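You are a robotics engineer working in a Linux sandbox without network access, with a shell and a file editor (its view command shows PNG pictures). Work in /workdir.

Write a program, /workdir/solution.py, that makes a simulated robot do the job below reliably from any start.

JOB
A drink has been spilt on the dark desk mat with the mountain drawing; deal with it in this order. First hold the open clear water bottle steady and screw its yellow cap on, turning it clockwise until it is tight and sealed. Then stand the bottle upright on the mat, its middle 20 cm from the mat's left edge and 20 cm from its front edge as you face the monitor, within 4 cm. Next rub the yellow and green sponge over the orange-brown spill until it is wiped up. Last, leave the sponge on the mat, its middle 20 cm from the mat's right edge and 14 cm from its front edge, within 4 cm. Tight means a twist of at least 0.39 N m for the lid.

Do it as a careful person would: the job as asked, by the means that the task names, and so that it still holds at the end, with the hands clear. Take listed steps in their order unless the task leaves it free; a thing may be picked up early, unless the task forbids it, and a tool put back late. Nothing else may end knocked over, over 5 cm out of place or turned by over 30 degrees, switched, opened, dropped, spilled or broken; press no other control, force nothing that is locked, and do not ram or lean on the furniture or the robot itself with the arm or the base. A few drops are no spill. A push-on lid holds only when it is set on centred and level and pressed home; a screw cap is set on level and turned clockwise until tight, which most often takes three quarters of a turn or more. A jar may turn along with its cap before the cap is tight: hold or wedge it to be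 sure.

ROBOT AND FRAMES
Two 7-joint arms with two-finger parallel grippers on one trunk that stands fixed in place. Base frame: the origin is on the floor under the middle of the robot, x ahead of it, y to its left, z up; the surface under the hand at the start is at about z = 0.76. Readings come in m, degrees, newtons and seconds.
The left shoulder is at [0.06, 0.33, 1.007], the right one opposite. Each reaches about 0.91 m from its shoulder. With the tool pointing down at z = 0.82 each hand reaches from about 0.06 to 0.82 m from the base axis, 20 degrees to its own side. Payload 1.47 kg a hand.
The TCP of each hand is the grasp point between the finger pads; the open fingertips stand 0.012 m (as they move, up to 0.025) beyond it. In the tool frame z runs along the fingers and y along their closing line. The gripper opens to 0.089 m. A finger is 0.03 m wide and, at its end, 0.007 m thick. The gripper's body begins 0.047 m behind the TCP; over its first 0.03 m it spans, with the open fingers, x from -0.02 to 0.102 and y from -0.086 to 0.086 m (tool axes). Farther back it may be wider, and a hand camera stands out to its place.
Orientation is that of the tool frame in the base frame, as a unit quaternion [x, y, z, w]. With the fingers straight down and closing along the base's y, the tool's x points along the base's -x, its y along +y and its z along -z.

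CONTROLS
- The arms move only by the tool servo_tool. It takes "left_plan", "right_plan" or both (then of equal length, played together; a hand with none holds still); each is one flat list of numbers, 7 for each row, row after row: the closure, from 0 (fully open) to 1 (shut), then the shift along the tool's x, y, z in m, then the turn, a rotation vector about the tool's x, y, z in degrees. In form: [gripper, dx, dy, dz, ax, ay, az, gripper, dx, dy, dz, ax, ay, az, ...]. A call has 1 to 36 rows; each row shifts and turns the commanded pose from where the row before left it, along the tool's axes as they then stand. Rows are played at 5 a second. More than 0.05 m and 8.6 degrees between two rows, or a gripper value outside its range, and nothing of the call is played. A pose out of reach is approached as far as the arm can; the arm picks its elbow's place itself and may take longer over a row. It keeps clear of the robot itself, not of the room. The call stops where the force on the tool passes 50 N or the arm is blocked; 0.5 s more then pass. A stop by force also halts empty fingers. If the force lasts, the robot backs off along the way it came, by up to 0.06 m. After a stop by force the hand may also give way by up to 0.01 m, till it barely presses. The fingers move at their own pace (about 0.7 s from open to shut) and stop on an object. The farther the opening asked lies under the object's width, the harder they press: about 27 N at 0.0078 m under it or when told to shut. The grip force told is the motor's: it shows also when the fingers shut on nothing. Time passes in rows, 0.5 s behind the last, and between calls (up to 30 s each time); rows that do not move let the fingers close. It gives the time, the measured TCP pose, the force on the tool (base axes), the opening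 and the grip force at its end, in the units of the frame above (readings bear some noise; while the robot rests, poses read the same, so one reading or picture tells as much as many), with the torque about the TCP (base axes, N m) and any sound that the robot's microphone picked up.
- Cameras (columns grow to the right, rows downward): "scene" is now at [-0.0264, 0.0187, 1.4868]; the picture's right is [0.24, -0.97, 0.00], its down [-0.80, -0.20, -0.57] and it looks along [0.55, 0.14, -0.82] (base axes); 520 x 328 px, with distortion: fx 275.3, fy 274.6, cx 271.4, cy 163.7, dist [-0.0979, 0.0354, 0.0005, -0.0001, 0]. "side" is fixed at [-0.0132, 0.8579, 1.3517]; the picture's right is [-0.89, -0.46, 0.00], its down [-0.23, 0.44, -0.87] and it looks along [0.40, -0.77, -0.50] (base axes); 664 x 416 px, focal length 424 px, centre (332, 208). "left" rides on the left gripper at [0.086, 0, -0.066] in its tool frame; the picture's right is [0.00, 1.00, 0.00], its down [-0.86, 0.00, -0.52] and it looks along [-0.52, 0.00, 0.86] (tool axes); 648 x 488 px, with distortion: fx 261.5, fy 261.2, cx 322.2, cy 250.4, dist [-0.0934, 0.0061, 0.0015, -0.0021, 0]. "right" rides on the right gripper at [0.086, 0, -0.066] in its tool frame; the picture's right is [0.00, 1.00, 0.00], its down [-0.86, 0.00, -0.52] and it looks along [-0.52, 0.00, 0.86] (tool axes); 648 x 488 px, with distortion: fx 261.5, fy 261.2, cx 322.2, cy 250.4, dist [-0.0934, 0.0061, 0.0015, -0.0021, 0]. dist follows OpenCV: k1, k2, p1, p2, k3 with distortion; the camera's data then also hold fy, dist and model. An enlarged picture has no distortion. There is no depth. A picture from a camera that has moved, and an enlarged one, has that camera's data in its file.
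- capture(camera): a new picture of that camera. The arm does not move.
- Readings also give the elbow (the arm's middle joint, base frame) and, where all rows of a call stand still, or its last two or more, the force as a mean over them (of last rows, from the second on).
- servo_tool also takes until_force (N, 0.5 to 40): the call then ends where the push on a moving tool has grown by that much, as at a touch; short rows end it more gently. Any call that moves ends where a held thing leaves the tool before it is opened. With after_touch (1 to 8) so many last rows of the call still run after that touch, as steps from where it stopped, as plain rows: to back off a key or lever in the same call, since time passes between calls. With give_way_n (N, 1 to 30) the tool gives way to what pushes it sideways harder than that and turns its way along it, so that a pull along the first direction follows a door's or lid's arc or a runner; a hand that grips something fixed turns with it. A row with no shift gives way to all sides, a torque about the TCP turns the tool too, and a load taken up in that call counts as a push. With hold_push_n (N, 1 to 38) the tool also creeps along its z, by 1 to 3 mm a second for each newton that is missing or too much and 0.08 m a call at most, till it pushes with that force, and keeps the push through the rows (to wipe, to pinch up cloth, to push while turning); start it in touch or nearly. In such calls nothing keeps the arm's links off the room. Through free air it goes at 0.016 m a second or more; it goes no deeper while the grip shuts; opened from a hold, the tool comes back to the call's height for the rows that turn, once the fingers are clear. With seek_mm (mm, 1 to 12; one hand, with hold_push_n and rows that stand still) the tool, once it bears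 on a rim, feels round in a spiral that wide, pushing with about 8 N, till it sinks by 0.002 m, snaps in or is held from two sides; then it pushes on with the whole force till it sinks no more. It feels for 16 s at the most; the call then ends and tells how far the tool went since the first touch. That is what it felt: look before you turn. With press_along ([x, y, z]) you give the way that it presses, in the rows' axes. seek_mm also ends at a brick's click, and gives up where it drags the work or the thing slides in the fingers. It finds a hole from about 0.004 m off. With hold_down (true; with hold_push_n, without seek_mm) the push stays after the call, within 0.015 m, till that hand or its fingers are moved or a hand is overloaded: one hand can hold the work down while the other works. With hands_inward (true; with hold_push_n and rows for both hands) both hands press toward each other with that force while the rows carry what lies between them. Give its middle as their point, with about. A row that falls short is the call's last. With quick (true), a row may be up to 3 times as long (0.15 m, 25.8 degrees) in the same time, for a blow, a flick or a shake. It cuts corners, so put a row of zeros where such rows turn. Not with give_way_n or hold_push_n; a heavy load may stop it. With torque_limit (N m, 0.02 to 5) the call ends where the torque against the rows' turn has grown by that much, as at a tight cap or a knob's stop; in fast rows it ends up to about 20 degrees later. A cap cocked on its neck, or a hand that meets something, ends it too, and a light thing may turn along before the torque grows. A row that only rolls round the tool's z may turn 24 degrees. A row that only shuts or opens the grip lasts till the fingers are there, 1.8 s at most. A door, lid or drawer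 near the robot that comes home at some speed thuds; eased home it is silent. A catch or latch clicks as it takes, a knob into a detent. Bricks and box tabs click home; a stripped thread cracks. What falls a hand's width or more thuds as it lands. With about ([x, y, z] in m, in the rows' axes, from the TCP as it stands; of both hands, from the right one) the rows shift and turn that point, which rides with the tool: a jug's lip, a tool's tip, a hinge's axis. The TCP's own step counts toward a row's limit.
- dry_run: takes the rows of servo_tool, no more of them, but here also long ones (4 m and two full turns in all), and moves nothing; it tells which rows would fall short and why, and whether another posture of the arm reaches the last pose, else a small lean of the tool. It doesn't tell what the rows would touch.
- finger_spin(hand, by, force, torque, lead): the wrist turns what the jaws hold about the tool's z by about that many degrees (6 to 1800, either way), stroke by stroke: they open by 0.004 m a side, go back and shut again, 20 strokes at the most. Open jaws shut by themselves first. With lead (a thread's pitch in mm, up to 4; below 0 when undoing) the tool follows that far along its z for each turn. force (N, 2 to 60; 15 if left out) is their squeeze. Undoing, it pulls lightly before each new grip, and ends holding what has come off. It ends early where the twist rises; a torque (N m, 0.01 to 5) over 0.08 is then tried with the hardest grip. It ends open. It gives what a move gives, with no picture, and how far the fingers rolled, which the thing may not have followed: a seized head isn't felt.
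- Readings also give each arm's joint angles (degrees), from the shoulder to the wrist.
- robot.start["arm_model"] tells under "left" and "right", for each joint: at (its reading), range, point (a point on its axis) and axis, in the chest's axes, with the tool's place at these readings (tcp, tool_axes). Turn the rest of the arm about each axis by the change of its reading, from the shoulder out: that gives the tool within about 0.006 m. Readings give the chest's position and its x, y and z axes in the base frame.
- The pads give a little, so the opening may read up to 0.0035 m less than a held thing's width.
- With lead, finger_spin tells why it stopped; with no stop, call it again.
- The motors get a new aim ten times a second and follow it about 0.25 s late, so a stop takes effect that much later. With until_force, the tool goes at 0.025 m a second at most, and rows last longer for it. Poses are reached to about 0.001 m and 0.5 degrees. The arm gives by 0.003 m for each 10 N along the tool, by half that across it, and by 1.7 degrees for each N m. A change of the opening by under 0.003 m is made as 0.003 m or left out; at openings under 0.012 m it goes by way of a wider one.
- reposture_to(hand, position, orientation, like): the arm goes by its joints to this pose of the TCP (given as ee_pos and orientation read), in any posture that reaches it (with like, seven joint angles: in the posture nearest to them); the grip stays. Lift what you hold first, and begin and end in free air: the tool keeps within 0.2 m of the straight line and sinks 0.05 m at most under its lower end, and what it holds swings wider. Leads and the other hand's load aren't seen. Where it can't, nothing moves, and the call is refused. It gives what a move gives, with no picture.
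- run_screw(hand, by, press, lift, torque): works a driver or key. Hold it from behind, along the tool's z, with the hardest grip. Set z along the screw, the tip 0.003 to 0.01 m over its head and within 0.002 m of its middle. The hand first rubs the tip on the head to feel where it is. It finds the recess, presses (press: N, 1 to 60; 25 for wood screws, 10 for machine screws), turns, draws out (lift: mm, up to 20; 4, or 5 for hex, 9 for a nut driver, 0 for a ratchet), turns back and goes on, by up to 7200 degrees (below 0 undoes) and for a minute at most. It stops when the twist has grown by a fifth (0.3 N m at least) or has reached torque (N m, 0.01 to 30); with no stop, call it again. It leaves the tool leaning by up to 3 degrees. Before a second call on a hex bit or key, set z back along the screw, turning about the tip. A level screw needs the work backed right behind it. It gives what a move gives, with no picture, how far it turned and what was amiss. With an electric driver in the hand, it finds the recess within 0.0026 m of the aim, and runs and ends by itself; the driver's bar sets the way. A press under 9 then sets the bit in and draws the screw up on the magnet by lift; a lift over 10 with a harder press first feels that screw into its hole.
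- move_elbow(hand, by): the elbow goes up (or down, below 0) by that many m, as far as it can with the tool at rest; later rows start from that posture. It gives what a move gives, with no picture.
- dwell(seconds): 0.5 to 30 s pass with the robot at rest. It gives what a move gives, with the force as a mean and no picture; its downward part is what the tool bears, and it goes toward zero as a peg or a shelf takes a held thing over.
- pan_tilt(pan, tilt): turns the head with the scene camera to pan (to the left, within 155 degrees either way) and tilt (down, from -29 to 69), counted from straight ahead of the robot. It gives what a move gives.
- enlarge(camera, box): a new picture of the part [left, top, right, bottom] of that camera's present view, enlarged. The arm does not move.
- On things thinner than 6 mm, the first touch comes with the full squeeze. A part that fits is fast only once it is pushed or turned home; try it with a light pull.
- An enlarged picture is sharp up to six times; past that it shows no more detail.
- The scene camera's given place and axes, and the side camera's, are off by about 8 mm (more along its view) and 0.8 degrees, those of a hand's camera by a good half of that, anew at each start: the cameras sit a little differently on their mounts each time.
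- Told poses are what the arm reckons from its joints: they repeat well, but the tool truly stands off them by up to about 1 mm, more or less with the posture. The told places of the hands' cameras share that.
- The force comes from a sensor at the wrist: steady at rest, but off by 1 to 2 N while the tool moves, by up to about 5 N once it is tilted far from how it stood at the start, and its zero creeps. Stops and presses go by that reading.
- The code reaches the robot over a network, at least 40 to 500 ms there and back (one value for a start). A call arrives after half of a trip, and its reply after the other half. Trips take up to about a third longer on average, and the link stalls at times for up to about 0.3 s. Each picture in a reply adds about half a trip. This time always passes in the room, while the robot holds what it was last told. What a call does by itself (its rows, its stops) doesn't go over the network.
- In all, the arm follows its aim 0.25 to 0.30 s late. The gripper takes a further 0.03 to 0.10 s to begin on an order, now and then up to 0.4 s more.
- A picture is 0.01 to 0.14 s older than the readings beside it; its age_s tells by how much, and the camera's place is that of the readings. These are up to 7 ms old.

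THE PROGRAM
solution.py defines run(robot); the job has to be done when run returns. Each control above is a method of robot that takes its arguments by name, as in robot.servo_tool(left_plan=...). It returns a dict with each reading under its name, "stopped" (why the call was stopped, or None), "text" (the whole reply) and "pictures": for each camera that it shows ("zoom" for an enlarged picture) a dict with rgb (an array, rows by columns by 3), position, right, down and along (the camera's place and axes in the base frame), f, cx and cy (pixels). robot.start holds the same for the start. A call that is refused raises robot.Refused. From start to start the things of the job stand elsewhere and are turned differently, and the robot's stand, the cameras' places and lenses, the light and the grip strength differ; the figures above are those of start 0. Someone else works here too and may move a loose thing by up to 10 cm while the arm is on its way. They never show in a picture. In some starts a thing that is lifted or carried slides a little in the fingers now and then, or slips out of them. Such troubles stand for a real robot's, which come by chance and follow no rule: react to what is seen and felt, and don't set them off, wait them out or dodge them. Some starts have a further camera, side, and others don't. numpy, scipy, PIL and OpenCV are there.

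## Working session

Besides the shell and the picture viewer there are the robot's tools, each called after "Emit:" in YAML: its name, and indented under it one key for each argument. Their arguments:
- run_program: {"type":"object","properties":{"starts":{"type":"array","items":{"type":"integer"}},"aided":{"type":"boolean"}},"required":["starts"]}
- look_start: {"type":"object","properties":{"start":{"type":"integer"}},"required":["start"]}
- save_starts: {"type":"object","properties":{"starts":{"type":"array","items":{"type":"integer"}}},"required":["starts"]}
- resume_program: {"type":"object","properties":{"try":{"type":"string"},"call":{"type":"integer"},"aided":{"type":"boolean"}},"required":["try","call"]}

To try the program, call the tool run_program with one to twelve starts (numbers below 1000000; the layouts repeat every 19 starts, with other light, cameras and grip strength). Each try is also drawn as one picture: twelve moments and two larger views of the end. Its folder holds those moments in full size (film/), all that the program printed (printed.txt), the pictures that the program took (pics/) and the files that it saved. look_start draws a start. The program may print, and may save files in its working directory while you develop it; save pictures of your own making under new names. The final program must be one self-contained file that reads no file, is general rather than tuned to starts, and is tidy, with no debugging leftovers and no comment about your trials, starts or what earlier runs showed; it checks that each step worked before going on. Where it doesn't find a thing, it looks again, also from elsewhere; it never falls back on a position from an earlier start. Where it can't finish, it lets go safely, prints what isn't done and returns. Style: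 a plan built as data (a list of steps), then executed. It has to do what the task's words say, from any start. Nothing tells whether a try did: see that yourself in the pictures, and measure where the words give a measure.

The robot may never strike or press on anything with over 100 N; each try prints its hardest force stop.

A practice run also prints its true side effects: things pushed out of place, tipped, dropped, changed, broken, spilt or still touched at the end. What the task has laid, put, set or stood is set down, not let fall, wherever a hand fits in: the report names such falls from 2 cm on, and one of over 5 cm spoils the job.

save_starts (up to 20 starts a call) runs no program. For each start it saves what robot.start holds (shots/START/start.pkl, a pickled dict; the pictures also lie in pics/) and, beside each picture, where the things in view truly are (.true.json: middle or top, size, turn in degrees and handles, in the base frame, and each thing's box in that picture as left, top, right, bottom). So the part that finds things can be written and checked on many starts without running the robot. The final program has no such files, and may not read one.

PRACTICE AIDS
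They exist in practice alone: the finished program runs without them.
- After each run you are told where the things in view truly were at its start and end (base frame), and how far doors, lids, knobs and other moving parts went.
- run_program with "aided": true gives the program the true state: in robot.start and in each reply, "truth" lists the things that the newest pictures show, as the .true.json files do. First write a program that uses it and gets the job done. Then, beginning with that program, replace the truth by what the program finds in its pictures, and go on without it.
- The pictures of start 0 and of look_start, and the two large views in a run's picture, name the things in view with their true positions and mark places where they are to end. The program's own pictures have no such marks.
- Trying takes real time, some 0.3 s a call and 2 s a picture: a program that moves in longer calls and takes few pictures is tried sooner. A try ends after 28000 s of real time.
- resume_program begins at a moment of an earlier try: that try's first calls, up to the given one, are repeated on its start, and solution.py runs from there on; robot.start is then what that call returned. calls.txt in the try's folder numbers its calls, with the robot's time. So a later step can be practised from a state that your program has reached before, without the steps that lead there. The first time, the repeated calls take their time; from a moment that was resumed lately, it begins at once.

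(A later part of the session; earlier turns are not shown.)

View /tmp/v/a.png

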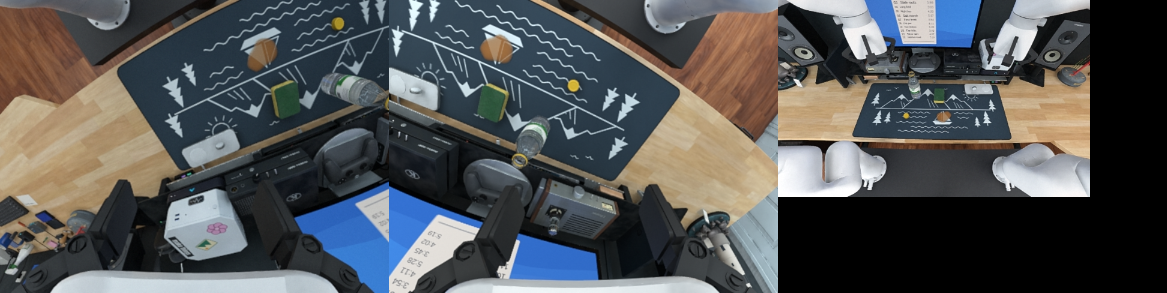

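```bash
cd /workdir/dev && cat p1_see.py
```

```text
"""Cap the water bottle, stand it aside, wipe up the spill and put the sponge away.

The right hand holds and carries the bottle from the side and later works the sponge.
The left hand watches from above, fetches the cap and screws it on.
Lengths are in m, angles in degrees, places in the base frame.
"""
from collections import namedtuple

import cv2
import numpy as np
from scipy.ndimage import gaussian_filter1d
from scipy.spatial.transform import Rotation

# Sizes of the things; heights count from the top of the mat.
MAT_Z = 0.763
MAT_HALF = np.array([0.199, 0.449])
SHELF_FRONT = 0.175          # the shelf and its knobs begin this far behind the mat's middle
BOTTLE_RADIUS = 0.032
RING_HEIGHT = 0.199          # lower rim of the yellow ring under the thread
RING_RADIUS = 0.0163
CAP_RADIUS = 0.016
CAP_HEIGHT = 0.013
SEAT_HEIGHT = 0.2065         # lower rim of the cap when it rests on the thread
SPONGE_SIZE = np.array([0.09, 0.06])
SPONGE_HEIGHT = 0.032


class Trouble(Exception):
    """A step did not work out."""


# ---------------------------------------------------------------- geometry

def unit(angle):
    """Level unit vector(s) for the angle(s)."""
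    angle = np.radians(angle)
    return np.stack([np.cos(angle), np.sin(angle)], axis=-1)


def bearing(vector):
    return np.degrees(np.arctan2(vector[1], vector[0]))


def length(vector):
    return np.linalg.norm(vector, axis=-1)


def wrap(angle):
    return (angle + 180) % 360 - 180


def turned(angle):
    """Matrix that turns level vectors by the angle."""
    return np.stack([unit(angle), unit(angle + 90)], axis=-1)


def level(vector):
    """The level part of the vector(s), with three components."""
    vector = np.asarray(vector, float)
    return np.concatenate([vector[..., :2], np.zeros(vector.shape[:-1] + (1,))], axis=-1)


def above(place, height):
    """The point(s) at a height over place(s) on the mat."""
    return level(place) + [0, 0, MAT_Z + height]


def grid(middle, half, cell):
    """Places in a rectangle around middle, as an array of rows (x) by columns (y) by 2."""
    xs, ys = (np.arange(-h, h + cell / 2, cell) for h in np.broadcast_to(half, 2))
    return np.stack(np.meshgrid(xs, ys, indexing="ij"), axis=-1) + middle


def distance_to_path(place, start, end):
    way = end - start
    share = np.clip((place - start) @ way / max(way @ way, 1e-9), 0, 1)
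    return length(place - start - share * way)


class Mat(namedtuple("Mat", "middle yaw")):
    """The mat's frame: from its middle, x toward the monitor and y to the left."""

    def place(self, local):
        return self.middle + np.asarray(local) @ turned(self.yaw).T

    def local(self, place):
        return (np.asarray(place) - self.middle) @ turned(self.yaw)

    def holds(self, place, margin=0.0):
        return np.all(np.abs(self.local(place)) < MAT_HALF - margin, axis=-1)


Sponge = namedtuple("Sponge", "middle yaw")


# ---------------------------------------------------------------- seeing

class View:
    """A picture that can be read out at points of the room."""

    def __init__(self, picture):
        self.camera = picture
        self.position = np.asarray(picture["position"], float)
        self.axes = np.array([picture["right"], picture["down"], picture["along"]], float)
        self.rgb = cv2.GaussianBlur(np.float32(picture["rgb"]), (0, 0), 0.6)

    def pixels(self, points):
        """Column and row of each point; far outside the picture for points out of sight."""
        x, y, depth = np.moveaxis((points - self.position) @ self.axes.T, -1, 0)
        ahead = depth > 0.38 * np.hypot(x, y)
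        x, y = (np.where(ahead, v / np.maximum(depth, 1e-6), 0) for v in (x, y))
        k1, k2, p1, p2, k3 = self.camera.get("dist", np.zeros(5))
        r2 = x * x + y * y
        gain = 1 + r2 * (k1 + r2 * (k2 + r2 * k3))
        column = self.camera["f"] * (x * gain + 2 * p1 * x * y + p2 * (r2 + 2 * x * x))
        row = self.camera.get("fy", self.camera["f"]) * (y * gain + p1 * (r2 + 2 * y * y) + 2 * p2 * x * y)
        return (np.float32(np.where(ahead, column + self.camera["cx"], -1e3)),
                np.float32(np.where(ahead, row + self.camera["cy"], -1e3)))

    def colours(self, points):
        """Red, green and blue at a 2-D array of points; black where the picture ends."""
        return np.moveaxis(cv2.remap(self.rgb, *self.pixels(points), cv2.INTER_LINEAR), -1, 0)


def yellowness(colours):
    """About 0.5 on the cap, below 0.1 on wood and on the spill."""
    red, green, blue = colours
    excess = np.minimum(red, green) - blue - 0.8 * np.abs(red - green)
    return np.maximum(excess, 0) / (np.maximum(red, green) + 20)


def greenness(colours):
    red, green, blue = colours
    return np.maximum(green - np.maximum(red, blue), 0) / (green + 20)


def patches(mask, least):
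    """Masks of the connected parts of mask with at least so many cells, largest first."""
    _, labels, stats, _ = cv2.connectedComponentsWithStats(np.uint8(mask))
    sizes = stats[1:, cv2.CC_STAT_AREA]
    return [labels == index + 1 for index in np.argsort(-sizes) if sizes[index] >= least]


def outline_box(places):
    """Middle, long side, short side and the long side's bearing of the box around places."""
    middle, (first, second), angle = cv2.minAreaRect(np.float32(places * 1000))
    if first < second:
        first, second, angle = second, first, angle + 90
    return np.array(middle) / 1000, first / 1000, second / 1000, angle


def shifted(image, offset):
    """At each cell, the value that image has offset cells farther on."""
    return np.roll(image, tuple(-np.round(offset).astype(int)), axis=(0, 1))


def see_mat(views):
    """Fit the mat's outline to where blue-grey cloth meets warm wood."""
    cell = 0.004
    places = grid([0.5, 0.0], [0.5, 0.8], cell)
    blueness = []
    for view in views:
        red, _, blue = view.colours(above(places, 0))
        blueness.append((blue - red) / (blue + red + 30))
    best_score, best = 0.45, None
    for yaw in np.arange(-25, 25.1, 0.5):
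        score, count = 0, 0
        for side in range(4):
            outward, along = unit(yaw + 90 * side), unit(yaw + 90 * side + 90)
            edge = np.mean([np.clip((shifted(b, -2 * outward) - shifted(b, 2 * outward)) / 0.3, 0, 1)
                            for b in blueness], axis=0)
            for step in np.arange(0.02 - MAT_HALF[1 - side % 2], MAT_HALF[1 - side % 2], 0.04):
                score = score + shifted(edge, (MAT_HALF[side % 2] * outward + step * along) / cell)
                count += 1
        score = cv2.GaussianBlur(score / count, (0, 0), 0.8)
        if score.max() > best_score:
            best_score, best = score.max(), Mat(places.reshape(-1, 2)[score.argmax()], yaw)
    return best


def see_ring(view, middle, half):
    """Place of the open bottle, from the yellow ring under its thread."""
    cell = 0.0012
    places = grid(middle, half, cell)
    yellow = yellowness(view.colours(above(places, RING_HEIGHT + 0.002)))
    band = cv2.dilate(yellow, np.ones((3, 3)))
    inside = cv2.blur(yellow, (5, 5))
    scores = []
    for radius in (0.77 * RING_RADIUS, 0.92 * RING_RADIUS):
        ridges = [shifted(band, ray) - np.maximum(shifted(yellow, 1.8 * ray), inside)
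                  for ray in unit(np.arange(0, 360, 22.5)) * radius / cell]
        scores.append(cv2.GaussianBlur(np.clip(ridges, -0.2, 0.2).mean(axis=0), (0, 0), 1))
    score = np.max(scores, axis=0)
    return places.reshape(-1, 2)[score.argmax()] if score.max() > 0.095 else None


def see_cap(view, middle, half, height=0.0):
    """Place of the cap, a filled yellow disc whose lower rim is at the given height."""
    cell = 0.0015
    places = grid(middle, half, cell)
    colours = view.colours(above(places, height + CAP_HEIGHT / 2))
    yellow = (yellowness(colours) > 0.25) & (colours[0] > 0.9 * colours[1])
    yellow = cv2.morphologyEx(np.uint8(yellow), cv2.MORPH_OPEN, np.ones((5, 5)))
    green = greenness(colours) > 0.08
    best_misfit, best = 0.5, None
    for patch in patches(yellow, 150):
        place, long, short, _ = outline_box(places[patch])
        sight = view.position - above(place, height)
        stretched = 2 * CAP_RADIUS + CAP_HEIGHT * length(sight[:2]) / sight[2]
        around = (cv2.dilate(np.uint8(patch), np.ones((9, 9))) > 0) & ~patch
        filled = patch.sum() * cell ** 2 / (long * short)
        misfit = abs(long / stretched - 1) + abs(short / (2 * CAP_RADIUS) - 1) + 2 * green[around].mean()
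        if filled > 0.72 and misfit < best_misfit:
            best_misfit, best = misfit, place
    return best


def rim_errors(view, points, rays, span):
    """How far beyond each point, along its level ray, the yellow ends."""
    excess = np.arange(-span, span, 0.0001)
    red, green, blue = view.colours(points[:, None] + level(rays)[:, None] * excess[:, None])
    fall = -gaussian_filter1d(np.minimum(red, green) - blue, 4, axis=1, order=1, mode="nearest")
    return excess[fall.argmax(axis=1)]


def robust_fit(effects, errors):
    """The shift that explains most of the errors, and whether enough of them agree with it."""
    shift = np.zeros(effects.shape[1])
    for scale in (0.01, 0.002, 0.001, 0.0005, 0.0003, 0.0003):
        weights = 1 / np.hypot(1, (errors - effects @ shift) / scale)
        shift = np.linalg.lstsq(effects * weights[:, None], errors * weights, rcond=None)[0]
    return shift, np.mean(np.abs(errors - effects @ shift) < 0.0008) > 0.55


def see_rim(view, guess, height, radius):
    """Exact place of a round yellow thing, from the half of its lower rim that faces the camera."""
    middle = np.array(guess, float)
    for span in (0.006, 0.003, 0.002):
        rays = unit(bearing(view.position[:2] - middle) + np.linspace(-75, 75, 41))
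        shift, sure = robust_fit(rays, rim_errors(view, above(middle + radius * rays, height), rays, span))
        middle += shift
    return middle if sure else None


def see_held_cap(view, guess, doubt):
    """Middle of the cap's underside at an unknown height, from its near lower and its far upper rim."""
    middle = np.array(guess, float)
    for span in (doubt, doubt / 2, 0.003, 0.002, 0.002):
        near = unit(bearing(view.position - middle) + np.linspace(-55, 55, 31))
        rays = np.vstack([near, -near])
        points = middle + np.column_stack([CAP_RADIUS * rays, np.repeat([0, CAP_HEIGHT], len(near))])
        sights = view.position - points
        parallax = -np.sum(rays * sights[:, :2], axis=1) / sights[:, 2]
        shift, sure = robust_fit(np.column_stack([rays, parallax]), rim_errors(view, points, rays, span))
        middle += shift
    return middle if sure and length(middle - guess) < 2.5 * doubt else None


def see_sponge(view, middle, half):
    """The sponge, from its upper face: the green one or, turned over, the yellow one."""
    cell = 0.0015
    places = grid(middle, half, cell)
    colours = view.colours(above(places, SPONGE_HEIGHT - 0.003))
    slack = 0.011 + 0.0009 / (view.position[2] - MAT_Z - SPONGE_HEIGHT)
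    for face in (greenness(colours) > 0.05, yellowness(colours) > 0.22):
        face = cv2.morphologyEx(cv2.medianBlur(np.uint8(face), 5), cv2.MORPH_OPEN, np.ones((7, 7)))
        for patch in patches(face, 0.7 * SPONGE_SIZE.prod() / cell ** 2):
            place, long, short, yaw = outline_box(places[patch])
            if np.all(np.abs([long, short] - SPONGE_SIZE - 0.003) < slack):
                return Sponge(place, yaw)
    return None


def see_spill(view, mat):
    """The places on the mat that the orange-brown spill covers."""
    cell = 0.002
    places = mat.place(grid([0, 0], MAT_HALF - 0.03, cell))
    red, green, blue = view.colours(above(places, 0))
    brown = (red - green > 0.1 * red + 4) & (green > blue) & (red - green > 0.5 * (green - blue))
    brown = cv2.morphologyEx(cv2.medianBlur(np.uint8(brown), 5), cv2.MORPH_CLOSE, np.ones((5, 5)))
    found = patches(brown, 0.0008 / cell ** 2)
    return places[found[0]] if found else None


def see_film(view, places):
    """Area of the cloth at the places (a 1 mm grid) that is redder than the clean cloth around it."""
    red, green, blue = (cv2.GaussianBlur(colour, (0, 0), 1.5) for colour in view.colours(above(places, 0)))
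    cloth = (blue > green) & (green > 20)
    if cloth.mean() < 0.5:
        return np.inf
    clean = cloth
    for _ in range(4):
        tint = red - green - np.polyval(np.polyfit(green[clean], (red - green)[clean], 1), green)
        clean = cloth & (tint < np.percentile(tint[cloth], 70))
    return np.sum(tint > 3.5) * 1e-6
```

```bash
cd /workdir/dev && cat p2_hand.py && cat build.sh ed.py p9_log.py data.py m.py head.py
```

```text
# ---------------------------------------------------------------- moving

ROW_TIME = 0.2
ROWS_PER_CALL = 36
ROW_TURN = 7.5
FULL_OPENING = 0.089


def tool_axes(yaw, pitch, lean=0.0):
    """At pitch 90 the fingers point down and the camera looks toward yaw.

    At a smaller pitch the fingers point toward yaw, with the camera under them.
    Lean tips the whole hand back toward the robot.
    """
    return Rotation.from_euler("YZY", [-lean, yaw, pitch + 90], degrees=True)


class Link:
    """The robot with its newest readings."""

    def __init__(self, robot):
        self.robot = robot
        self.readings = dict(robot.start)

    def call(self, control, **arguments):
        try:
            reply = getattr(self.robot, control)(**arguments)
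        except self.robot.Refused as refusal:
            raise Trouble(f"{control} was refused: {refusal}") from refusal
        self.readings.update(reply)
        return reply

    def look(self, camera):
        return View(self.call("capture", camera=camera)["pictures"][camera])

    def look_closely(self, camera, points):
        """An enlarged view of the points."""
        view = self.look(camera)
        corners = np.stack(view.pixels(points), axis=-1).reshape(-1, 2)
        box = np.clip([corners.min(axis=0) - 6, corners.max(axis=0) + 6], 0, view.rgb.shape[1::-1])
        return View(self.call("enlarge", camera=camera, box=[int(v) for v in box.ravel()])["pictures"]["zoom"])


def reading(name):
    return property(lambda hand: np.array(hand.link.readings[f"{hand.side}_{name}"]))


class Hand:
    """One arm with its gripper. Its yaw counts on past a full turn, as the wrist does."""

    position = reading("ee_pos")
    orientation = reading("orientation")
    force = reading("ft_force")
    torque = reading("torque")
    width = reading("grip_width")
    squeeze = reading("gripper_force")
    joints = reading("joint angles")

    def __init__(self, link, side):
        self.link, self.side = link, side
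        self.sign = 1 if side == "left" else -1
        self.shoulder = np.array([0.06, 0.33 * self.sign])
        self.opening = float(self.width)
        self.lean = 0.0
        self.note_axes(self.yaw_at(self.position, self.joints[6]))
        camera = link.robot.start["pictures"][side]["position"]
        self.mount = self.axes.inv().apply(camera - self.position)

    @property
    def axes(self):
        return Rotation.from_quat(self.orientation)

    @property
    def height(self):
        return self.position[2] - MAT_Z

    def outward(self, place):
        return bearing(place[:2] - self.shoulder)

    def yaw_at(self, place, wrist):
        """The yaw of the downward hand over place when its last joint stands at wrist."""
        return self.outward(place) + self.sign * (wrist + 180)

    def wrist_at(self, place, yaw):
        return wrap(self.sign * (yaw - self.outward(place)) - 180)

    def note_axes(self, rough_yaw):
        upright = Rotation.from_euler("Y", self.lean, degrees=True) * self.axes
        _, y, z = upright.as_matrix().T
        self.yaw = rough_yaw + wrap(bearing(y) - 90 - rough_yaw)
        self.pitch = bearing([z[:2] @ unit(self.yaw), -z[2]])

    def look(self):
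        """The hand's view, placed by the hand's own reading so that the two agree."""
        view = self.link.look(self.side)
        view.position = self.position + self.axes.apply(self.mount)
        return view

    def row(self, shift=(0, 0, 0), turn=(0, 0, 0)):
        return [np.clip(1 - self.opening / FULL_OPENING, 0, 1), *shift, *turn]

    def play(self, rows, **options):
        """Play the rows; False if something stopped them."""
        for first in range(0, len(rows), ROWS_PER_CALL):
            wrist = self.joints[6]
            plan = np.ravel(rows[first:first + ROWS_PER_CALL]).tolist()
            reply = self.link.call("servo_tool", **{f"{self.side}_plan": plan}, **options)
            self.note_axes(self.yaw + self.sign * (self.joints[6] - wrist))
            if reply["stopped"]:
                return False
        return True

    def move(self, position, yaw=None, pitch=90.0, speed=0.15, **options):
        """Go straight to the pose; False if something stopped the hand."""
        yaw = self.yaw if yaw is None else yaw
        way = position - self.position
        turn = max(np.hypot(yaw - self.yaw, pitch - self.pitch),
                   np.degrees((self.axes.inv() * tool_axes(yaw, pitch, self.lean)).magnitude()))
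        count = int(max(length(way) / (speed * ROW_TIME), turn / ROW_TURN)) + 1
        axes, rows = self.axes, []
        for angles in np.linspace([self.yaw, self.pitch], [yaw, pitch], count + 1)[1:]:
            step = (axes.inv() * tool_axes(*angles, self.lean)).as_rotvec(degrees=True)
            step /= max(1, length(step) / (ROW_TURN + 1))
            rows.append(self.row(axes.inv().apply(way / count), step))
            axes = axes * Rotation.from_rotvec(step, degrees=True)
        return self.play(rows + [self.row()], **options)

    def go(self, position, yaw=None, pitch=90.0, speed=0.15):
        """Move through free air and make sure of arriving."""
        if not self.move(position, yaw, pitch, speed) or length(position - self.position) > 0.01:
            raise Trouble(f"the {self.side} hand did not get to {np.round(position, 3)}")

    def rise(self, height):
        if self.height < height - 0.005:
            self.go(above(self.position, height), pitch=self.pitch)

    def grip(self, opening, steps=1, rise=0.0):
        """Set the opening in so many steps, drawing the hand back by rise meanwhile."""
        rows = []
        for self.opening in np.linspace(self.width, opening, steps + 1)[1:]:
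            rows.append(self.row((0, 0, -rise / steps)))
        self.play(rows + [self.row()] * 2)

    def roll(self, angle, per_row, rest=0, **options):
        """Turn clockwise about the fingers' axis, then rest for some rows."""
        count = int(abs(angle) / per_row) + 1
        return self.play([self.row(turn=(0, 0, angle / count))] * count + [self.row()] * rest, **options)

    def reposture(self, position, yaw, pitch, like):
        self.link.call("reposture_to", hand=self.side, position=position.tolist(),
                       orientation=tool_axes(yaw, pitch).as_quat().tolist(), like=[float(a) for a in like])
        self.note_axes(yaw)
        if length(position - self.position) > 0.01:
            raise Trouble(f"the {self.side} arm did not change its posture")
#!/bin/bash
# build.sh [final | extra files...]
cd /workdir/dev
if [ "$1" = final ]; then cat p1_see.py p2_hand.py p3_job.py > ../solution.py; else cat p1_see.py p2_hand.py p3_job.py p9_log.py "$@" > ../solution.py; fi
python3 -m py_compile ../solution.py; rm -rf ../__pycache__
import re
def sub(path, old, new):
    s=open(path).read()
    assert s.count(old)==1,(path,old[:60],s.count(old))
    open(path,'w').write(s.replace(old,new))
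def method(path,name,new):
    s=open(path).read()
    m=re.search(r'^    def %s\(.*?(?=^    def |^    # ---|^\S|\Z)'%name,s,re.S|re.M)
    assert m,name
    tail='\n\n' if s[m.end():m.end()+1] not in (' ','') else '\n' if s[m.end():] else ''
    open(path,'w').write(s[:m.start()]+(new.strip('\n')+'\n'+tail if new.strip() else '')+s[m.end():])
P1,P2,P3='/workdir/dev/p1_see.py','/workdir/dev/p2_hand.py','/workdir/dev/p3_job.py'


# ---- dev logging
def _instrument():
    import functools
    np.set_printoptions(precision=4, suppress=True, linewidth=200, threshold=12)
    out = open('log.txt', 'w', buffering=1); depth = [0]; last = {}
    def log(*a): print('  ' * depth[0] + ' '.join(str(x) for x in a), file=out)
    globals()['log'] = log
    call = Link.call
    def logged(self, control, **kw):
        try: r = call(self, control, **kw)
        except Trouble as t:
            log('REFUSED', t); raise
        last['n'] = last.get('n', 0) + 1
        h = kw.get('hand') or ('left' if 'left_plan' in kw else 'right' if 'right_plan' in kw else None)
        o = {k: v for k, v in kw.items() if not k.endswith('_plan') and k not in ('hand', 'position', 'orientation', 'like')}
        s = f"#{last['n']} {control[:5]} {o or ''}"
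        if h:
            s += f" {h[0].upper()} t={r['clock']} p={r[h+'_ee_pos']} F={r[h+'_ft_force']} Tz={r[h+'_torque'][2]} w={r[h+'_grip_width']}/{r[h+'_gripper_force']} q={[round(x) for x in r[h+'_joint angles']]}".replace(', ', ',')
        extra = [l for l in r['text'].split('\n') if not l.startswith(('left_', 'right_', 'left joints', 'right joints', 'clock', 'chest', 'head', 'taken'))]
        if extra: s += ' !! ' + ' | '.join(extra).replace('the force on the tool changed by as much as was asked', 'TOUCH').split('; the commanded pose')[0][:220]
        for t in r.get('truth') or []:
            if t['name'] in ('lid', 'water bottle', 'sponge'):
                v = (t['centre'], t.get('tilt'), t.get('yaw') if t['name'] != 'sponge' else t.get('top_z'))
                if last.get(t['name']) != v: s += f" <{t['name'][:3]} {v}>".replace(', ', ',')
                last[t['name']] = v
        log(s); return r
    Link.call = logged
    def wrapf(f, name, enter):
        @functools.wraps(f)
        def g(*a, **k):
            if enter: log('>', name); depth[0] += 1
            try: r = f(*a, **k)
            except Trouble as t:
                log('TROUBLE', t); raise
            finally:
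                if enter: depth[0] -= 1
            if r is not None or not enter: log('=', name, r if np.ndim(r if not isinstance(r, tuple) else 0) < 2 else (len(r), r.mean(0) if len(r) else None))
            return r
        return g
    quiet = {'lookouts', 'hold_yaw', 'hold_pose', 'ready_pose', 'way_is_free', 'is_clear', 'room_for_cap', 'see_neck', 'sponge_yaw', 'easy_yaw', 'has_sponge', 'has_cap', 'over_sponge'}
    for n, f in list(vars(Job).items()):
        if callable(f) and not n.startswith('_') and n not in quiet: setattr(Job, n, wrapf(f, n, True))
    for n, f in list(globals().items()):
        if n.startswith('see_'): globals()[n] = wrapf(f, n, False)
    PLAN[:] = [type(p)(*[getattr(Job, x.__name__) if callable(x) else x for x in p]) if hasattr(p, '_fields') else tuple(getattr(Job, x.__name__) if callable(x) else x for x in p) for p in PLAN]
_instrument()
import pickle,json,glob,numpy as np,cv2,os
np.set_printoptions(precision=4,suppress=True,linewidth=200)
def start(s):
    d=pickle.load(open(f'/workdir/shots/{s}/start.pkl','rb'))
    T={}
    for f in glob.glob(f'/workdir/shots/{s}/pics/*.true.json'):
        for t in json.load(open(f))['things']:
            T[t['name']+('_top' if 'top' in t else '')]=t
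    T['mat']=np.array(T['desk mat_top']['top'][:2])+[0.0405,-0.015]
    T.setdefault('lid',{'centre':[T['mat'][0]-0.0605,T['mat'][1]+0.155,0.77]})
    return d,T
STARTS=sorted(int(x) for x in os.listdir('/workdir/shots'))
def pic(path):
    p=json.load(open(path[:-4]+'.json')); p['rgb']=cv2.imread(path)[:,:,::-1].copy(); return p
def project(p,X):
    d=np.asarray(X,float)-np.array(p['position']); z=d@np.array(p['along']); x=d@np.array(p['right'])/z; y=d@np.array(p['down'])/z
    k1,k2,p1,p2,k3=p.get('dist',[0]*5); r=x*x+y*y; g=1+k1*r+k2*r*r+k3*r**3
    return np.stack([p['f']*(x*g+2*p1*x*y+p2*(r+2*x*x))+p['cx'],p.get('fy',p['f'])*(y*g+p1*(r+2*y*y)+2*p2*x*y)+p['cy']],-1)
def rect(p,c,z,half,res):
    t=np.arange(-half,half,res); X,Y=np.meshgrid(c[0]-t,c[1]-t,indexing='ij')
    uv=project(p,np.stack([X,Y,np.full_like(X,z)],-1)).astype(np.float32)
    return cv2.remap(p['rgb'],uv[...,0],uv[...,1],cv2.INTER_LINEAR)
def show(ims,cols,out='/tmp/v/a.png'):
    ims=[np.dstack([i]*3) if i.ndim==2 else i for i in ims]
    ims=[i if i.dtype==np.uint8 else np.uint8(np.clip(i,0,1)*255) for i in ims]
    h=max(i.shape[0] for i in ims); w=max(i.shape[1] for i in ims); rows=(len(ims)+cols-1)//cols
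    M=np.zeros((rows*h,cols*w,3),np.uint8)
    for k,i in enumerate(ims): M[k//cols*h:k//cols*h+i.shape[0],k%cols*w:k%cols*w+i.shape[1]]=i
    cv2.imwrite(out,M[:,:,::-1])
def captures(d,cam='left'):
    """(picture path, log lines, index, last TCP of that hand, last true lid/bottle)"""
    import re
    L=open(d+'/log.txt').read().split('\n'); pics=sorted(glob.glob(d+f'/pics/*_{cam}.png'))[1:]; k=0; p=None; T={}
    for i,l in enumerate(L):
        m=re.search(r' %s t=\S+ p=(\S+)'%cam[0].upper(),l)
        if m: p=np.array(eval(m.group(1)))
        for m in re.finditer(r'<(\w+) (\(.*?\))>',l): T[m.group(1)]=eval(m.group(2))
        if "captu {'camera': '%s'}"%cam in l:
            if k<len(pics): yield pics[k],L,i,p,dict(T)
            k+=1
import sys,cv2,numpy as np,os
# m.py cols scale files...
cols=int(sys.argv[1]); sc=float(sys.argv[2])
ims=[]
for f in sys.argv[3:]:
    i=cv2.imread(f); i=cv2.resize(i,None,fx=sc,fy=sc,interpolation=cv2.INTER_AREA if sc<1 else cv2.INTER_CUBIC)
    cv2.putText(i,os.path.basename(f)[:-4],(3,14),0,0.5,(0,255,0),1); ims.append(i)
h=max(i.shape[0] for i in ims); w=max(i.shape[1] for i in ims)
rows=(len(ims)+cols-1)//cols
M=np.zeros((rows*h,cols*w,3),np.uint8)
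for k,i in enumerate(ims): M[k//cols*h:k//cols*h+i.shape[0],k%cols*w:k%cols*w+i.shape[1]]=i
cv2.imwrite('/tmp/v/a.png',M); print(M.shape)
import numpy as np, pickle, cv2
from scipy.spatial.transform import Rotation as Rot
np.set_printoptions(precision=4,suppress=True,linewidth=200)
DOWN=np.diag([-1.,1,-1])
def tool(yaw,pitch=90):
    return Rot.from_euler('z',yaw,degrees=True).as_matrix()@Rot.from_euler('y',pitch-90,degrees=True).as_matrix()@DOWN
class B:
    def __init__(s,robot): s.robot=robot; s.r=robot.start; s.g={'left':0,'right':0}
    def pose(s,h): return np.array(s.r[h+'_ee_pos']),Rot.from_quat(s.r[h+'_orientation']).as_matrix()
    def T(s,r=None): return {t['name']:t for t in (r or s.r).get('truth',[])}
    def show(s,tag,h):
        r=s.r; T=s.T()
        extra=[k+('' if r[k] is None else ': '+str(r[k])) for k in r if not k.startswith(('left','right','chest','head')) and k not in('text','stopped','clock','truth','pictures')]
        print(tag,h,r[h+'_ee_pos'],'F',r[h+'_ft_force'],'T',r[h+'_torque'],'w',r[h+'_grip_width'],r[h+'_gripper_force'],'j7',r[h+'_joint angles'][6],(r['stopped'] or '')[:70],r['clock'],[e for e in extra if e!=r['stopped']] or '')
        print('      ',[(n,T[n]['centre'],T[n].get('yaw'),T[n].get('tilt')) for n in s.watch if n in T])
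    watch=('lid','water bottle')
    def rows(s,h,rows,tag='rows',**kw):
        s.r=s.robot.servo_tool(**{h+'_plan':[float(x) for x in rows]},**kw); s.show(tag,h)
    def move(s,h,p,R=None,g=None,step=0.03,tag='move',hold=0,**kw):
        if g is not None: s.g[h]=g
        P,Q=s.pose(h)
        if R is None: R=Q
        rv=Rot.from_matrix(Q.T@R).as_rotvec(degrees=True); d=np.array(p)-P
        k=int(max(1,np.ceil(np.linalg.norm(d)/step),np.ceil(np.linalg.norm(rv)/8)))
        rows=[]
        for i in range(k):
            Qi=Q@Rot.from_rotvec(rv*i/k,degrees=True).as_matrix()
            rows+=[s.g[h],*(Qi.T@d/k),*(rv/k)]
        rows+=[s.g[h],0,0,0,0,0,0]*hold
        s.rows(h,rows,tag,**kw)
    def grip(s,h,g):
        s.g[h]=g; s.rows(h,[g,0,0,0,0,0,0]*2,'grip')
```

```bash
cd /workdir/dev && wc p3_job.py && sed -n 1,330p p3_job.py
```

```text
  656  3270 31372 p3_job.py


# ---------------------------------------------------------------- the job

# Where the things are to end, in the mat's frame.
BOTTLE_GOAL = np.array([0.20 - MAT_HALF[0], MAT_HALF[1] - 0.20])
SPONGE_GOAL = np.array([0.14 - MAT_HALF[0], 0.20 - MAT_HALF[1]])
GOAL_TOLERANCE = 0.025

HIGH = 0.37                  # a hand at this height is clear of everything on the mat
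HOVER = 0.06                 # the left hand measures a rim from this far over it
OVER_NECK = RING_HEIGHT + HOVER
HOLD_HEIGHT = 0.111
HOLD_PITCH = 25.0
HOLD_SHORT = 0.003           # the grasp point stays this short of the bottle's axis
HOLD_POSTURE = (10, 0, 10, 130, 110, 40, 30)
APPROACH = (0.14, 0.10, 0.065, 0.033, HOLD_SHORT)
CARRY_LIFT = 0.010
CAP_OPENING = 0.05
CAP_DROP = 0.026             # of the held cap's underside below the grasp point
TIP_REACH = 0.023            # of the fingertips past the grasp point, at that opening
WRIST_EASY, WRIST_WOUND, WRIST_END = -135.0, 145.0, -165.0
TIGHT_TWIST = 0.39
AIMED_TWIST = 0.52
SPONGE_GRIP_HEIGHT = 0.029
SPONGE_CARRY_HEIGHT = 0.048
SPONGE_OPENING = 0.08
SPONGE_SQUEEZED = 0.03
WIPE_PUSH = 7.0

# The holding hand and forearm seen from above: (distance behind the bottle, radius).
HOLDER_OUTLINE = ((0.0, 0.05), (0.055, 0.08), (0.12, 0.06), (0.2, 0.09))
# Corners of the open downward hand with its camera: (along its yaw, to either side).
SPONGE_HAND_OUTLINE = ((0.04, 0.055), (0.02, 0.082), (-0.02, 0.082), (-0.12, 0.02))


class Job:
    """What is known of the desk, and the steps that change it."""

    def __init__(self, robot):
        self.link = Link(robot)
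        self.left, self.right = Hand(self.link, "left"), Hand(self.link, "right")
        self.mat = self.bottle = self.cap = self.sponge = self.spill = None
        self.camera_error = np.zeros(2)   # of what the hovering left camera measures, in its hand's frame
        self.holding_bottle = False
        self.held_cap = None              # middle of its underside in the left tool's axes, while it is held
        self.capped = False
        self.sponge_squeeze = 0.0         # grip force on the sponge when it was taken; 0 while it is not held

    # ------------------------------------------------------------ looking

    def lookouts(self, hand):
        """Views of the mat from where the hand is, from the head, then from several other places."""
        if hand.pitch > 80:
            yield hand.look()
        yield self.link.look("scene")
        hand.rise(HIGH)
        for x, y, wrist in ((-0.08, 0.2, -135), (-0.13, 0.04, -135), (0.0, 0.3, -60), (0.03, 0.1, -100)):
            place = self.mat.place([x, y * hand.sign])
            hand.move(above(place, HIGH + 0.03), hand.yaw_at(place, wrist))
            yield hand.look()

    def search(self, name, hand, see):
        for view in self.lookouts(hand):
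            found = see(view, self.mat.middle, MAT_HALF + 0.06)
            if found is not None:
                return found
        raise Trouble(f"the {name} is nowhere to be seen")

    def see_neck(self, view, middle, half):
        if self.capped:
            return see_cap(view, middle, half, RING_HEIGHT + 0.002)
        return see_ring(view, middle, half)

    def park(self, hand):
        """Bring the downward hand up and to its own side."""
        place = hand.shoulder + [0.3, -0.1 * hand.sign]
        hand.rise(HIGH)
        hand.go(above(place, HIGH + 0.03))
        hand.go(above(place, HIGH + 0.03), hand.yaw_at(place, WRIST_EASY))

    def survey(self):
        """Find the mat and the things on it."""
        for hand in (self.left, self.right):
            self.park(hand)
        for pan, tilt in ((0, 56), (20, 50), (-20, 62)):
            self.link.call("pan_tilt", pan=pan, tilt=tilt)
            views = [self.link.look(camera) for camera in ("right", "left", "scene")]
            self.mat = see_mat(views)
            if self.mat is not None:
                break
            for hand in (self.left, self.right):
                hand.go(hand.position + [0, 0.02 * hand.sign, 0.05])
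        else:
            raise Trouble("the mat is nowhere to be seen")
        self.spill = self.search("spill", self.right, lambda view, *_: see_spill(view, self.mat))
        self.sponge = self.search("sponge", self.right, see_sponge)
        self.bottle = self.search("bottle", self.left, self.see_neck)
        self.cap = self.search("cap", self.left, see_cap)

    def sight_neck(self, wrist=None):
        """Measure the bottle's place from just over its neck, following it if it has been moved."""
        for _ in range(5):
            yaw = self.left.yaw if wrist is None else self.left.yaw_at(self.bottle, wrist)
            target = above(self.bottle, OVER_NECK)
            if length(target - self.left.position) > 0.01 or abs(yaw - self.left.yaw) > 5:
                self.left.rise(OVER_NECK)
                if self.left.height > OVER_NECK + 0.02:
                    self.left.go(above(self.bottle, self.left.height), yaw)
                self.left.go(target, yaw)
            view = self.left.look()
            rough = self.see_neck(view, self.bottle, 0.055)
            if rough is None:
                rough = self.see_neck(view, self.bottle, 0.15)
            exact = None if rough is None else see_rim(view, rough, RING_HEIGHT, RING_RADIUS)
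            if rough is not None and length(rough - self.bottle) > 0.02:
                self.bottle = rough
            elif exact is None:
                self.left.rise(HIGH)
                self.bottle = self.search("bottle", self.left, self.see_neck)
            else:
                self.bottle = exact - turned(self.left.yaw) @ self.camera_error
                return self.bottle
        raise Trouble("the bottle's neck cannot be measured")

    def calibrate_on_neck(self, first_wrist, second_wrist):
        """Sight the neck from two sides: the camera's error turns with the hand, the neck does not."""
        for _ in range(3):
            first, first_turn = self.sight_neck(first_wrist), turned(self.left.yaw)
            second, second_turn = self.sight_neck(second_wrist), turned(self.left.yaw)
            error = np.linalg.solve(first_turn - second_turn, first - second)
            if length(self.camera_error + error) < 0.016:
                self.camera_error = self.camera_error + error
                self.bottle = second - second_turn @ error
                return
        raise Trouble("the sightings of the neck disagree")

    # ------------------------------------------------------------ the bottle

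    def hold_yaw(self, place):
        """The direction in which the right hand reaches for a bottle that stands at place."""
        def awkwardness(slant):
            way = unit(self.right.outward(place) + slant)
            rearmost = max(self.mat.local(place - back * way)[0] + radius for back, radius in HOLDER_OUTLINE[1:])
            fold = length(place - 0.34 * way - self.right.shoulder)
            return abs(slant - 25) + 1500 * max(rearmost - SHELF_FRONT + 0.01, 0) + 1000 * max(0.24 - fold, 0)
        return self.right.outward(place) + min(range(0, 61, 5), key=awkwardness)

    def hold_pose(self, place, yaw, back=HOLD_SHORT, lift=0.0):
        return above(place - back * unit(yaw), HOLD_HEIGHT + lift), yaw, HOLD_PITCH

    def ready_pose(self):
        """Where the right arm changes between pointing down and pointing sideways."""
        return above(self.right.shoulder + [0.34, 0.2], HIGH - 0.02), 62.0, HOLD_PITCH

    def approach_bottle(self):
        """Bring the open right hand around the bottle in short steps; False if it was moved meanwhile."""
        place, yaw = self.bottle, self.hold_yaw(self.bottle)
        self.right.go(*self.hold_pose(place, yaw, APPROACH[0], 0.07))
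        self.right.go(*self.hold_pose(place, yaw, APPROACH[0]), speed=0.1)
        for back in APPROACH[1:]:
            if length(self.sight_neck() - place) > 0.004:
                return False
            if not self.right.move(*self.hold_pose(place, yaw, back), speed=0.025, until_force=2.5):
                return False
        return length(self.sight_neck() - place) < 0.004

    def back_off(self):
        """Draw the open right hand straight back and up."""
        right = self.right
        along = (self.bottle - right.position[:2]) @ unit(right.yaw)
        behind = right.position[:2] - np.clip(0.11 - along, 0, 0.13) * unit(right.yaw)
        right.go(above(behind, HOLD_HEIGHT + 0.005), pitch=HOLD_PITCH, speed=0.08)
        right.go(*self.ready_pose())

    def hold_bottle(self):
        """Take the bottle from the side with the right hand, while the left one watches it."""
        if self.holding_bottle:
            return
        if self.right.pitch > 80:
            self.park(self.left)
            self.right.reposture(*self.ready_pose(), HOLD_POSTURE)
        self.left.grip(CAP_OPENING)
        self.calibrate_on_neck(WRIST_EASY + 90, WRIST_EASY)
        for _ in range(5):
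            if self.approach_bottle():
                self.close_on_bottle()
                if self.holding_bottle:
                    return
                self.right.grip(FULL_OPENING, steps=3)
            self.back_off()
            self.sight_neck()
        raise Trouble("the right hand gets no hold of the bottle")

    def close_on_bottle(self):
        self.right.grip(2 * BOTTLE_RADIUS - 0.006, steps=5)
        self.right.grip(0.0)
        self.holding_bottle = abs(self.right.width + 0.004 - 2 * BOTTLE_RADIUS) < 0.006

    def let_go_of_bottle(self):
        """Set the bottle down if it is lifted, open the right hand and take it away."""
        right = self.right
        if right.pitch > 80 or right.height > OVER_NECK:
            return
        if self.holding_bottle and right.height > HOLD_HEIGHT + 0.003:
            right.move(above(right.position, HOLD_HEIGHT - 0.002), pitch=HOLD_PITCH, speed=0.008, until_force=2.5)
        right.grip(FULL_OPENING, steps=6)
        self.holding_bottle = False
        self.back_off()

    def watch_from(self, place):
        """Have the left hand wait high over place, and see whether the sponge is still where it was."""
        self.left.rise(HIGH)
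        self.left.go(above(place, HIGH), self.left.yaw_at(place, WRIST_EASY))
        for view in (self.link.look("scene"), self.left.look()):
            self.sponge = see_sponge(view, self.sponge.middle, 0.18) or self.sponge

    def carry_bottle(self, goal):
        """Carry the bottle just over the mat; wherever it sags, stand it down and take it anew."""
        right = self.right
        for _ in range(8):
            self.hold_bottle()
            start, start_yaw, unloaded = self.bottle, right.yaw, right.force[2]
            self.watch_from(max(start, goal, key=lambda place: place[1]))
            lift = CARRY_LIFT + (0 if self.way_is_free(start, goal) else SPONGE_HEIGHT)
            carried = right.move(*self.hold_pose(start, start_yaw, lift=lift), speed=0.02)
            count = int(length(goal - start) / 0.04) + 1
            for share in np.linspace(0, 1, count + 1)[1:]:
                if not carried or unloaded - right.force[2] < 2.5:
                    break
                yaw = start_yaw + share * (self.hold_yaw(goal) - start_yaw)
                pose = self.hold_pose(start + share * (goal - start), yaw, lift=lift)
                carried = right.move(*pose, speed=0.025, until_force=2.0)
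            self.stand_bottle_down()
            if length(self.bottle - goal) < 0.01:
                return
        raise Trouble("the bottle cannot be carried")

    def stand_bottle_down(self):
        """Lower the bottle onto the mat, let it find its own stand and hold it again."""
        right = self.right
        right.move(above(right.position, HOLD_HEIGHT - 0.002), pitch=HOLD_PITCH, speed=0.008, until_force=2.5)
        right.grip(FULL_OPENING, steps=7)
        self.holding_bottle = False
        self.bottle = expected = right.position[:2] + HOLD_SHORT * unit(right.yaw)
        if length(self.sight_neck(WRIST_EASY) - expected) < 0.012:
            right.go(*self.hold_pose(self.bottle, right.yaw), speed=0.03)
            self.close_on_bottle()
        if not self.holding_bottle:
            right.grip(FULL_OPENING, steps=3)
            self.back_off()

    def way_is_free(self, start, goal):
        """Whether the bottle's foot passes the sponge and the loose cap without coming nearer than it may."""
        ends = self.sponge.middle + np.outer([-0.02, 0.02], unit(self.sponge.yaw))
        things = [(end, 0.04) for end in ends] + ([] if self.capped else [(self.cap, CAP_RADIUS)])
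        return all(distance_to_path(place, start, goal) >= min(radius + BOTTLE_RADIUS + 0.015, length(place - start))
                   for place, radius in things)

    def is_clear(self, place, radius):
        """Whether a thing of that radius can stand at place, off the spill and the sponge."""
        return (length(self.spill - place).min() > radius + 0.015
                and length(self.sponge.middle - place) > radius + 0.07)

    def room_for_cap(self, bottle, cap):
        """The gap between the left hand at the cap and the right hand at the bottle."""
        camera = cap - 0.1 * unit(self.left.yaw_at(cap, WRIST_WOUND))
        wrist = cap - 0.076 * unit(self.left.outward(cap))
        way = unit(self.hold_yaw(bottle))
        return min(length(bottle - back * way - place) - radius - size
                   for back, radius in HOLDER_OUTLINE
                   for place, size in ((cap, 0.065), (camera, 0.03), (wrist, 0.055)))

    def suits_screwing(self, place):
        """Whether the left hand can both reach the cap and turn freely over a bottle at place."""
        return self.mat.local(place)[0] < 0.11 and self.room_for_cap(place, self.cap) > 0.015

    def make_room(self):
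        """Hold the bottle at a spot that leaves the left hand room, shifting it if need be."""
        for _ in range(4):
            self.hold_bottle()
            if self.suits_screwing(self.bottle):
                return
            spots = self.mat.place(grid([-0.01, 0.1], [0.1, 0.26], 0.02)).reshape(-1, 2)
            spots = [spot for spot in spots if self.is_clear(spot, BOTTLE_RADIUS)
                     and length(spot - self.right.shoulder) > 0.47
                     and length(spot - self.mat.place(BOTTLE_GOAL)) > 0.07]
            self.carry_bottle(min(spots, key=lambda spot: length(spot - self.bottle)
                                  + 20 * max(0.028 - self.room_for_cap(spot, self.cap), 0)
                                  + 0.2 * (not self.way_is_free(self.bottle, spot))))
        raise Trouble("there is no room to take the cap")

    # ------------------------------------------------------------ the cap

    def sight_cap(self, wrist):
        """Measure the cap from just over it; False if it is no longer where it was seen."""
        left = self.left
        yaw = left.yaw_at(self.cap, wrist)
        left.rise(OVER_NECK)
        left.go(above(self.cap, OVER_NECK), yaw)
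        for _ in range(3):
            left.go(above(self.cap, HOVER), yaw, speed=0.1)
            view = left.look()
            rough = see_cap(view, self.cap, 0.05)
            exact = None if rough is None else see_rim(view, rough, 0.0, CAP_RADIUS)
            if exact is None:
                return False
            self.cap = exact - turned(left.yaw) @ self.camera_error
            if length(self.cap - left.position[:2]) < 0.01:
                return True
        return False

    def pinch_cap(self):
        """Feel for the mat beside the cap and close on the cap; False if the fingers do not get it."""
        left = self.left
        left.go(above(self.cap, TIP_REACH + CAP_HEIGHT + 0.005), speed=0.05)
        left.move(above(self.cap, TIP_REACH - 0.008), speed=0.012, until_force=3)
        if left.height > TIP_REACH + 0.006:
            return False
        left.go(above(self.cap, left.height + CAP_DROP - TIP_REACH))
        return self.close_on_cap(self.cap)

    def close_on_cap(self, place):
        left = self.left
        left.grip(2 * CAP_RADIUS - 0.002, steps=4)
        left.grip(0.0)
        self.held_cap = np.array([(left.position[:2] - place) @ unit(left.yaw), 0, CAP_DROP])
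        return self.has_cap()

    def has_cap(self):
```

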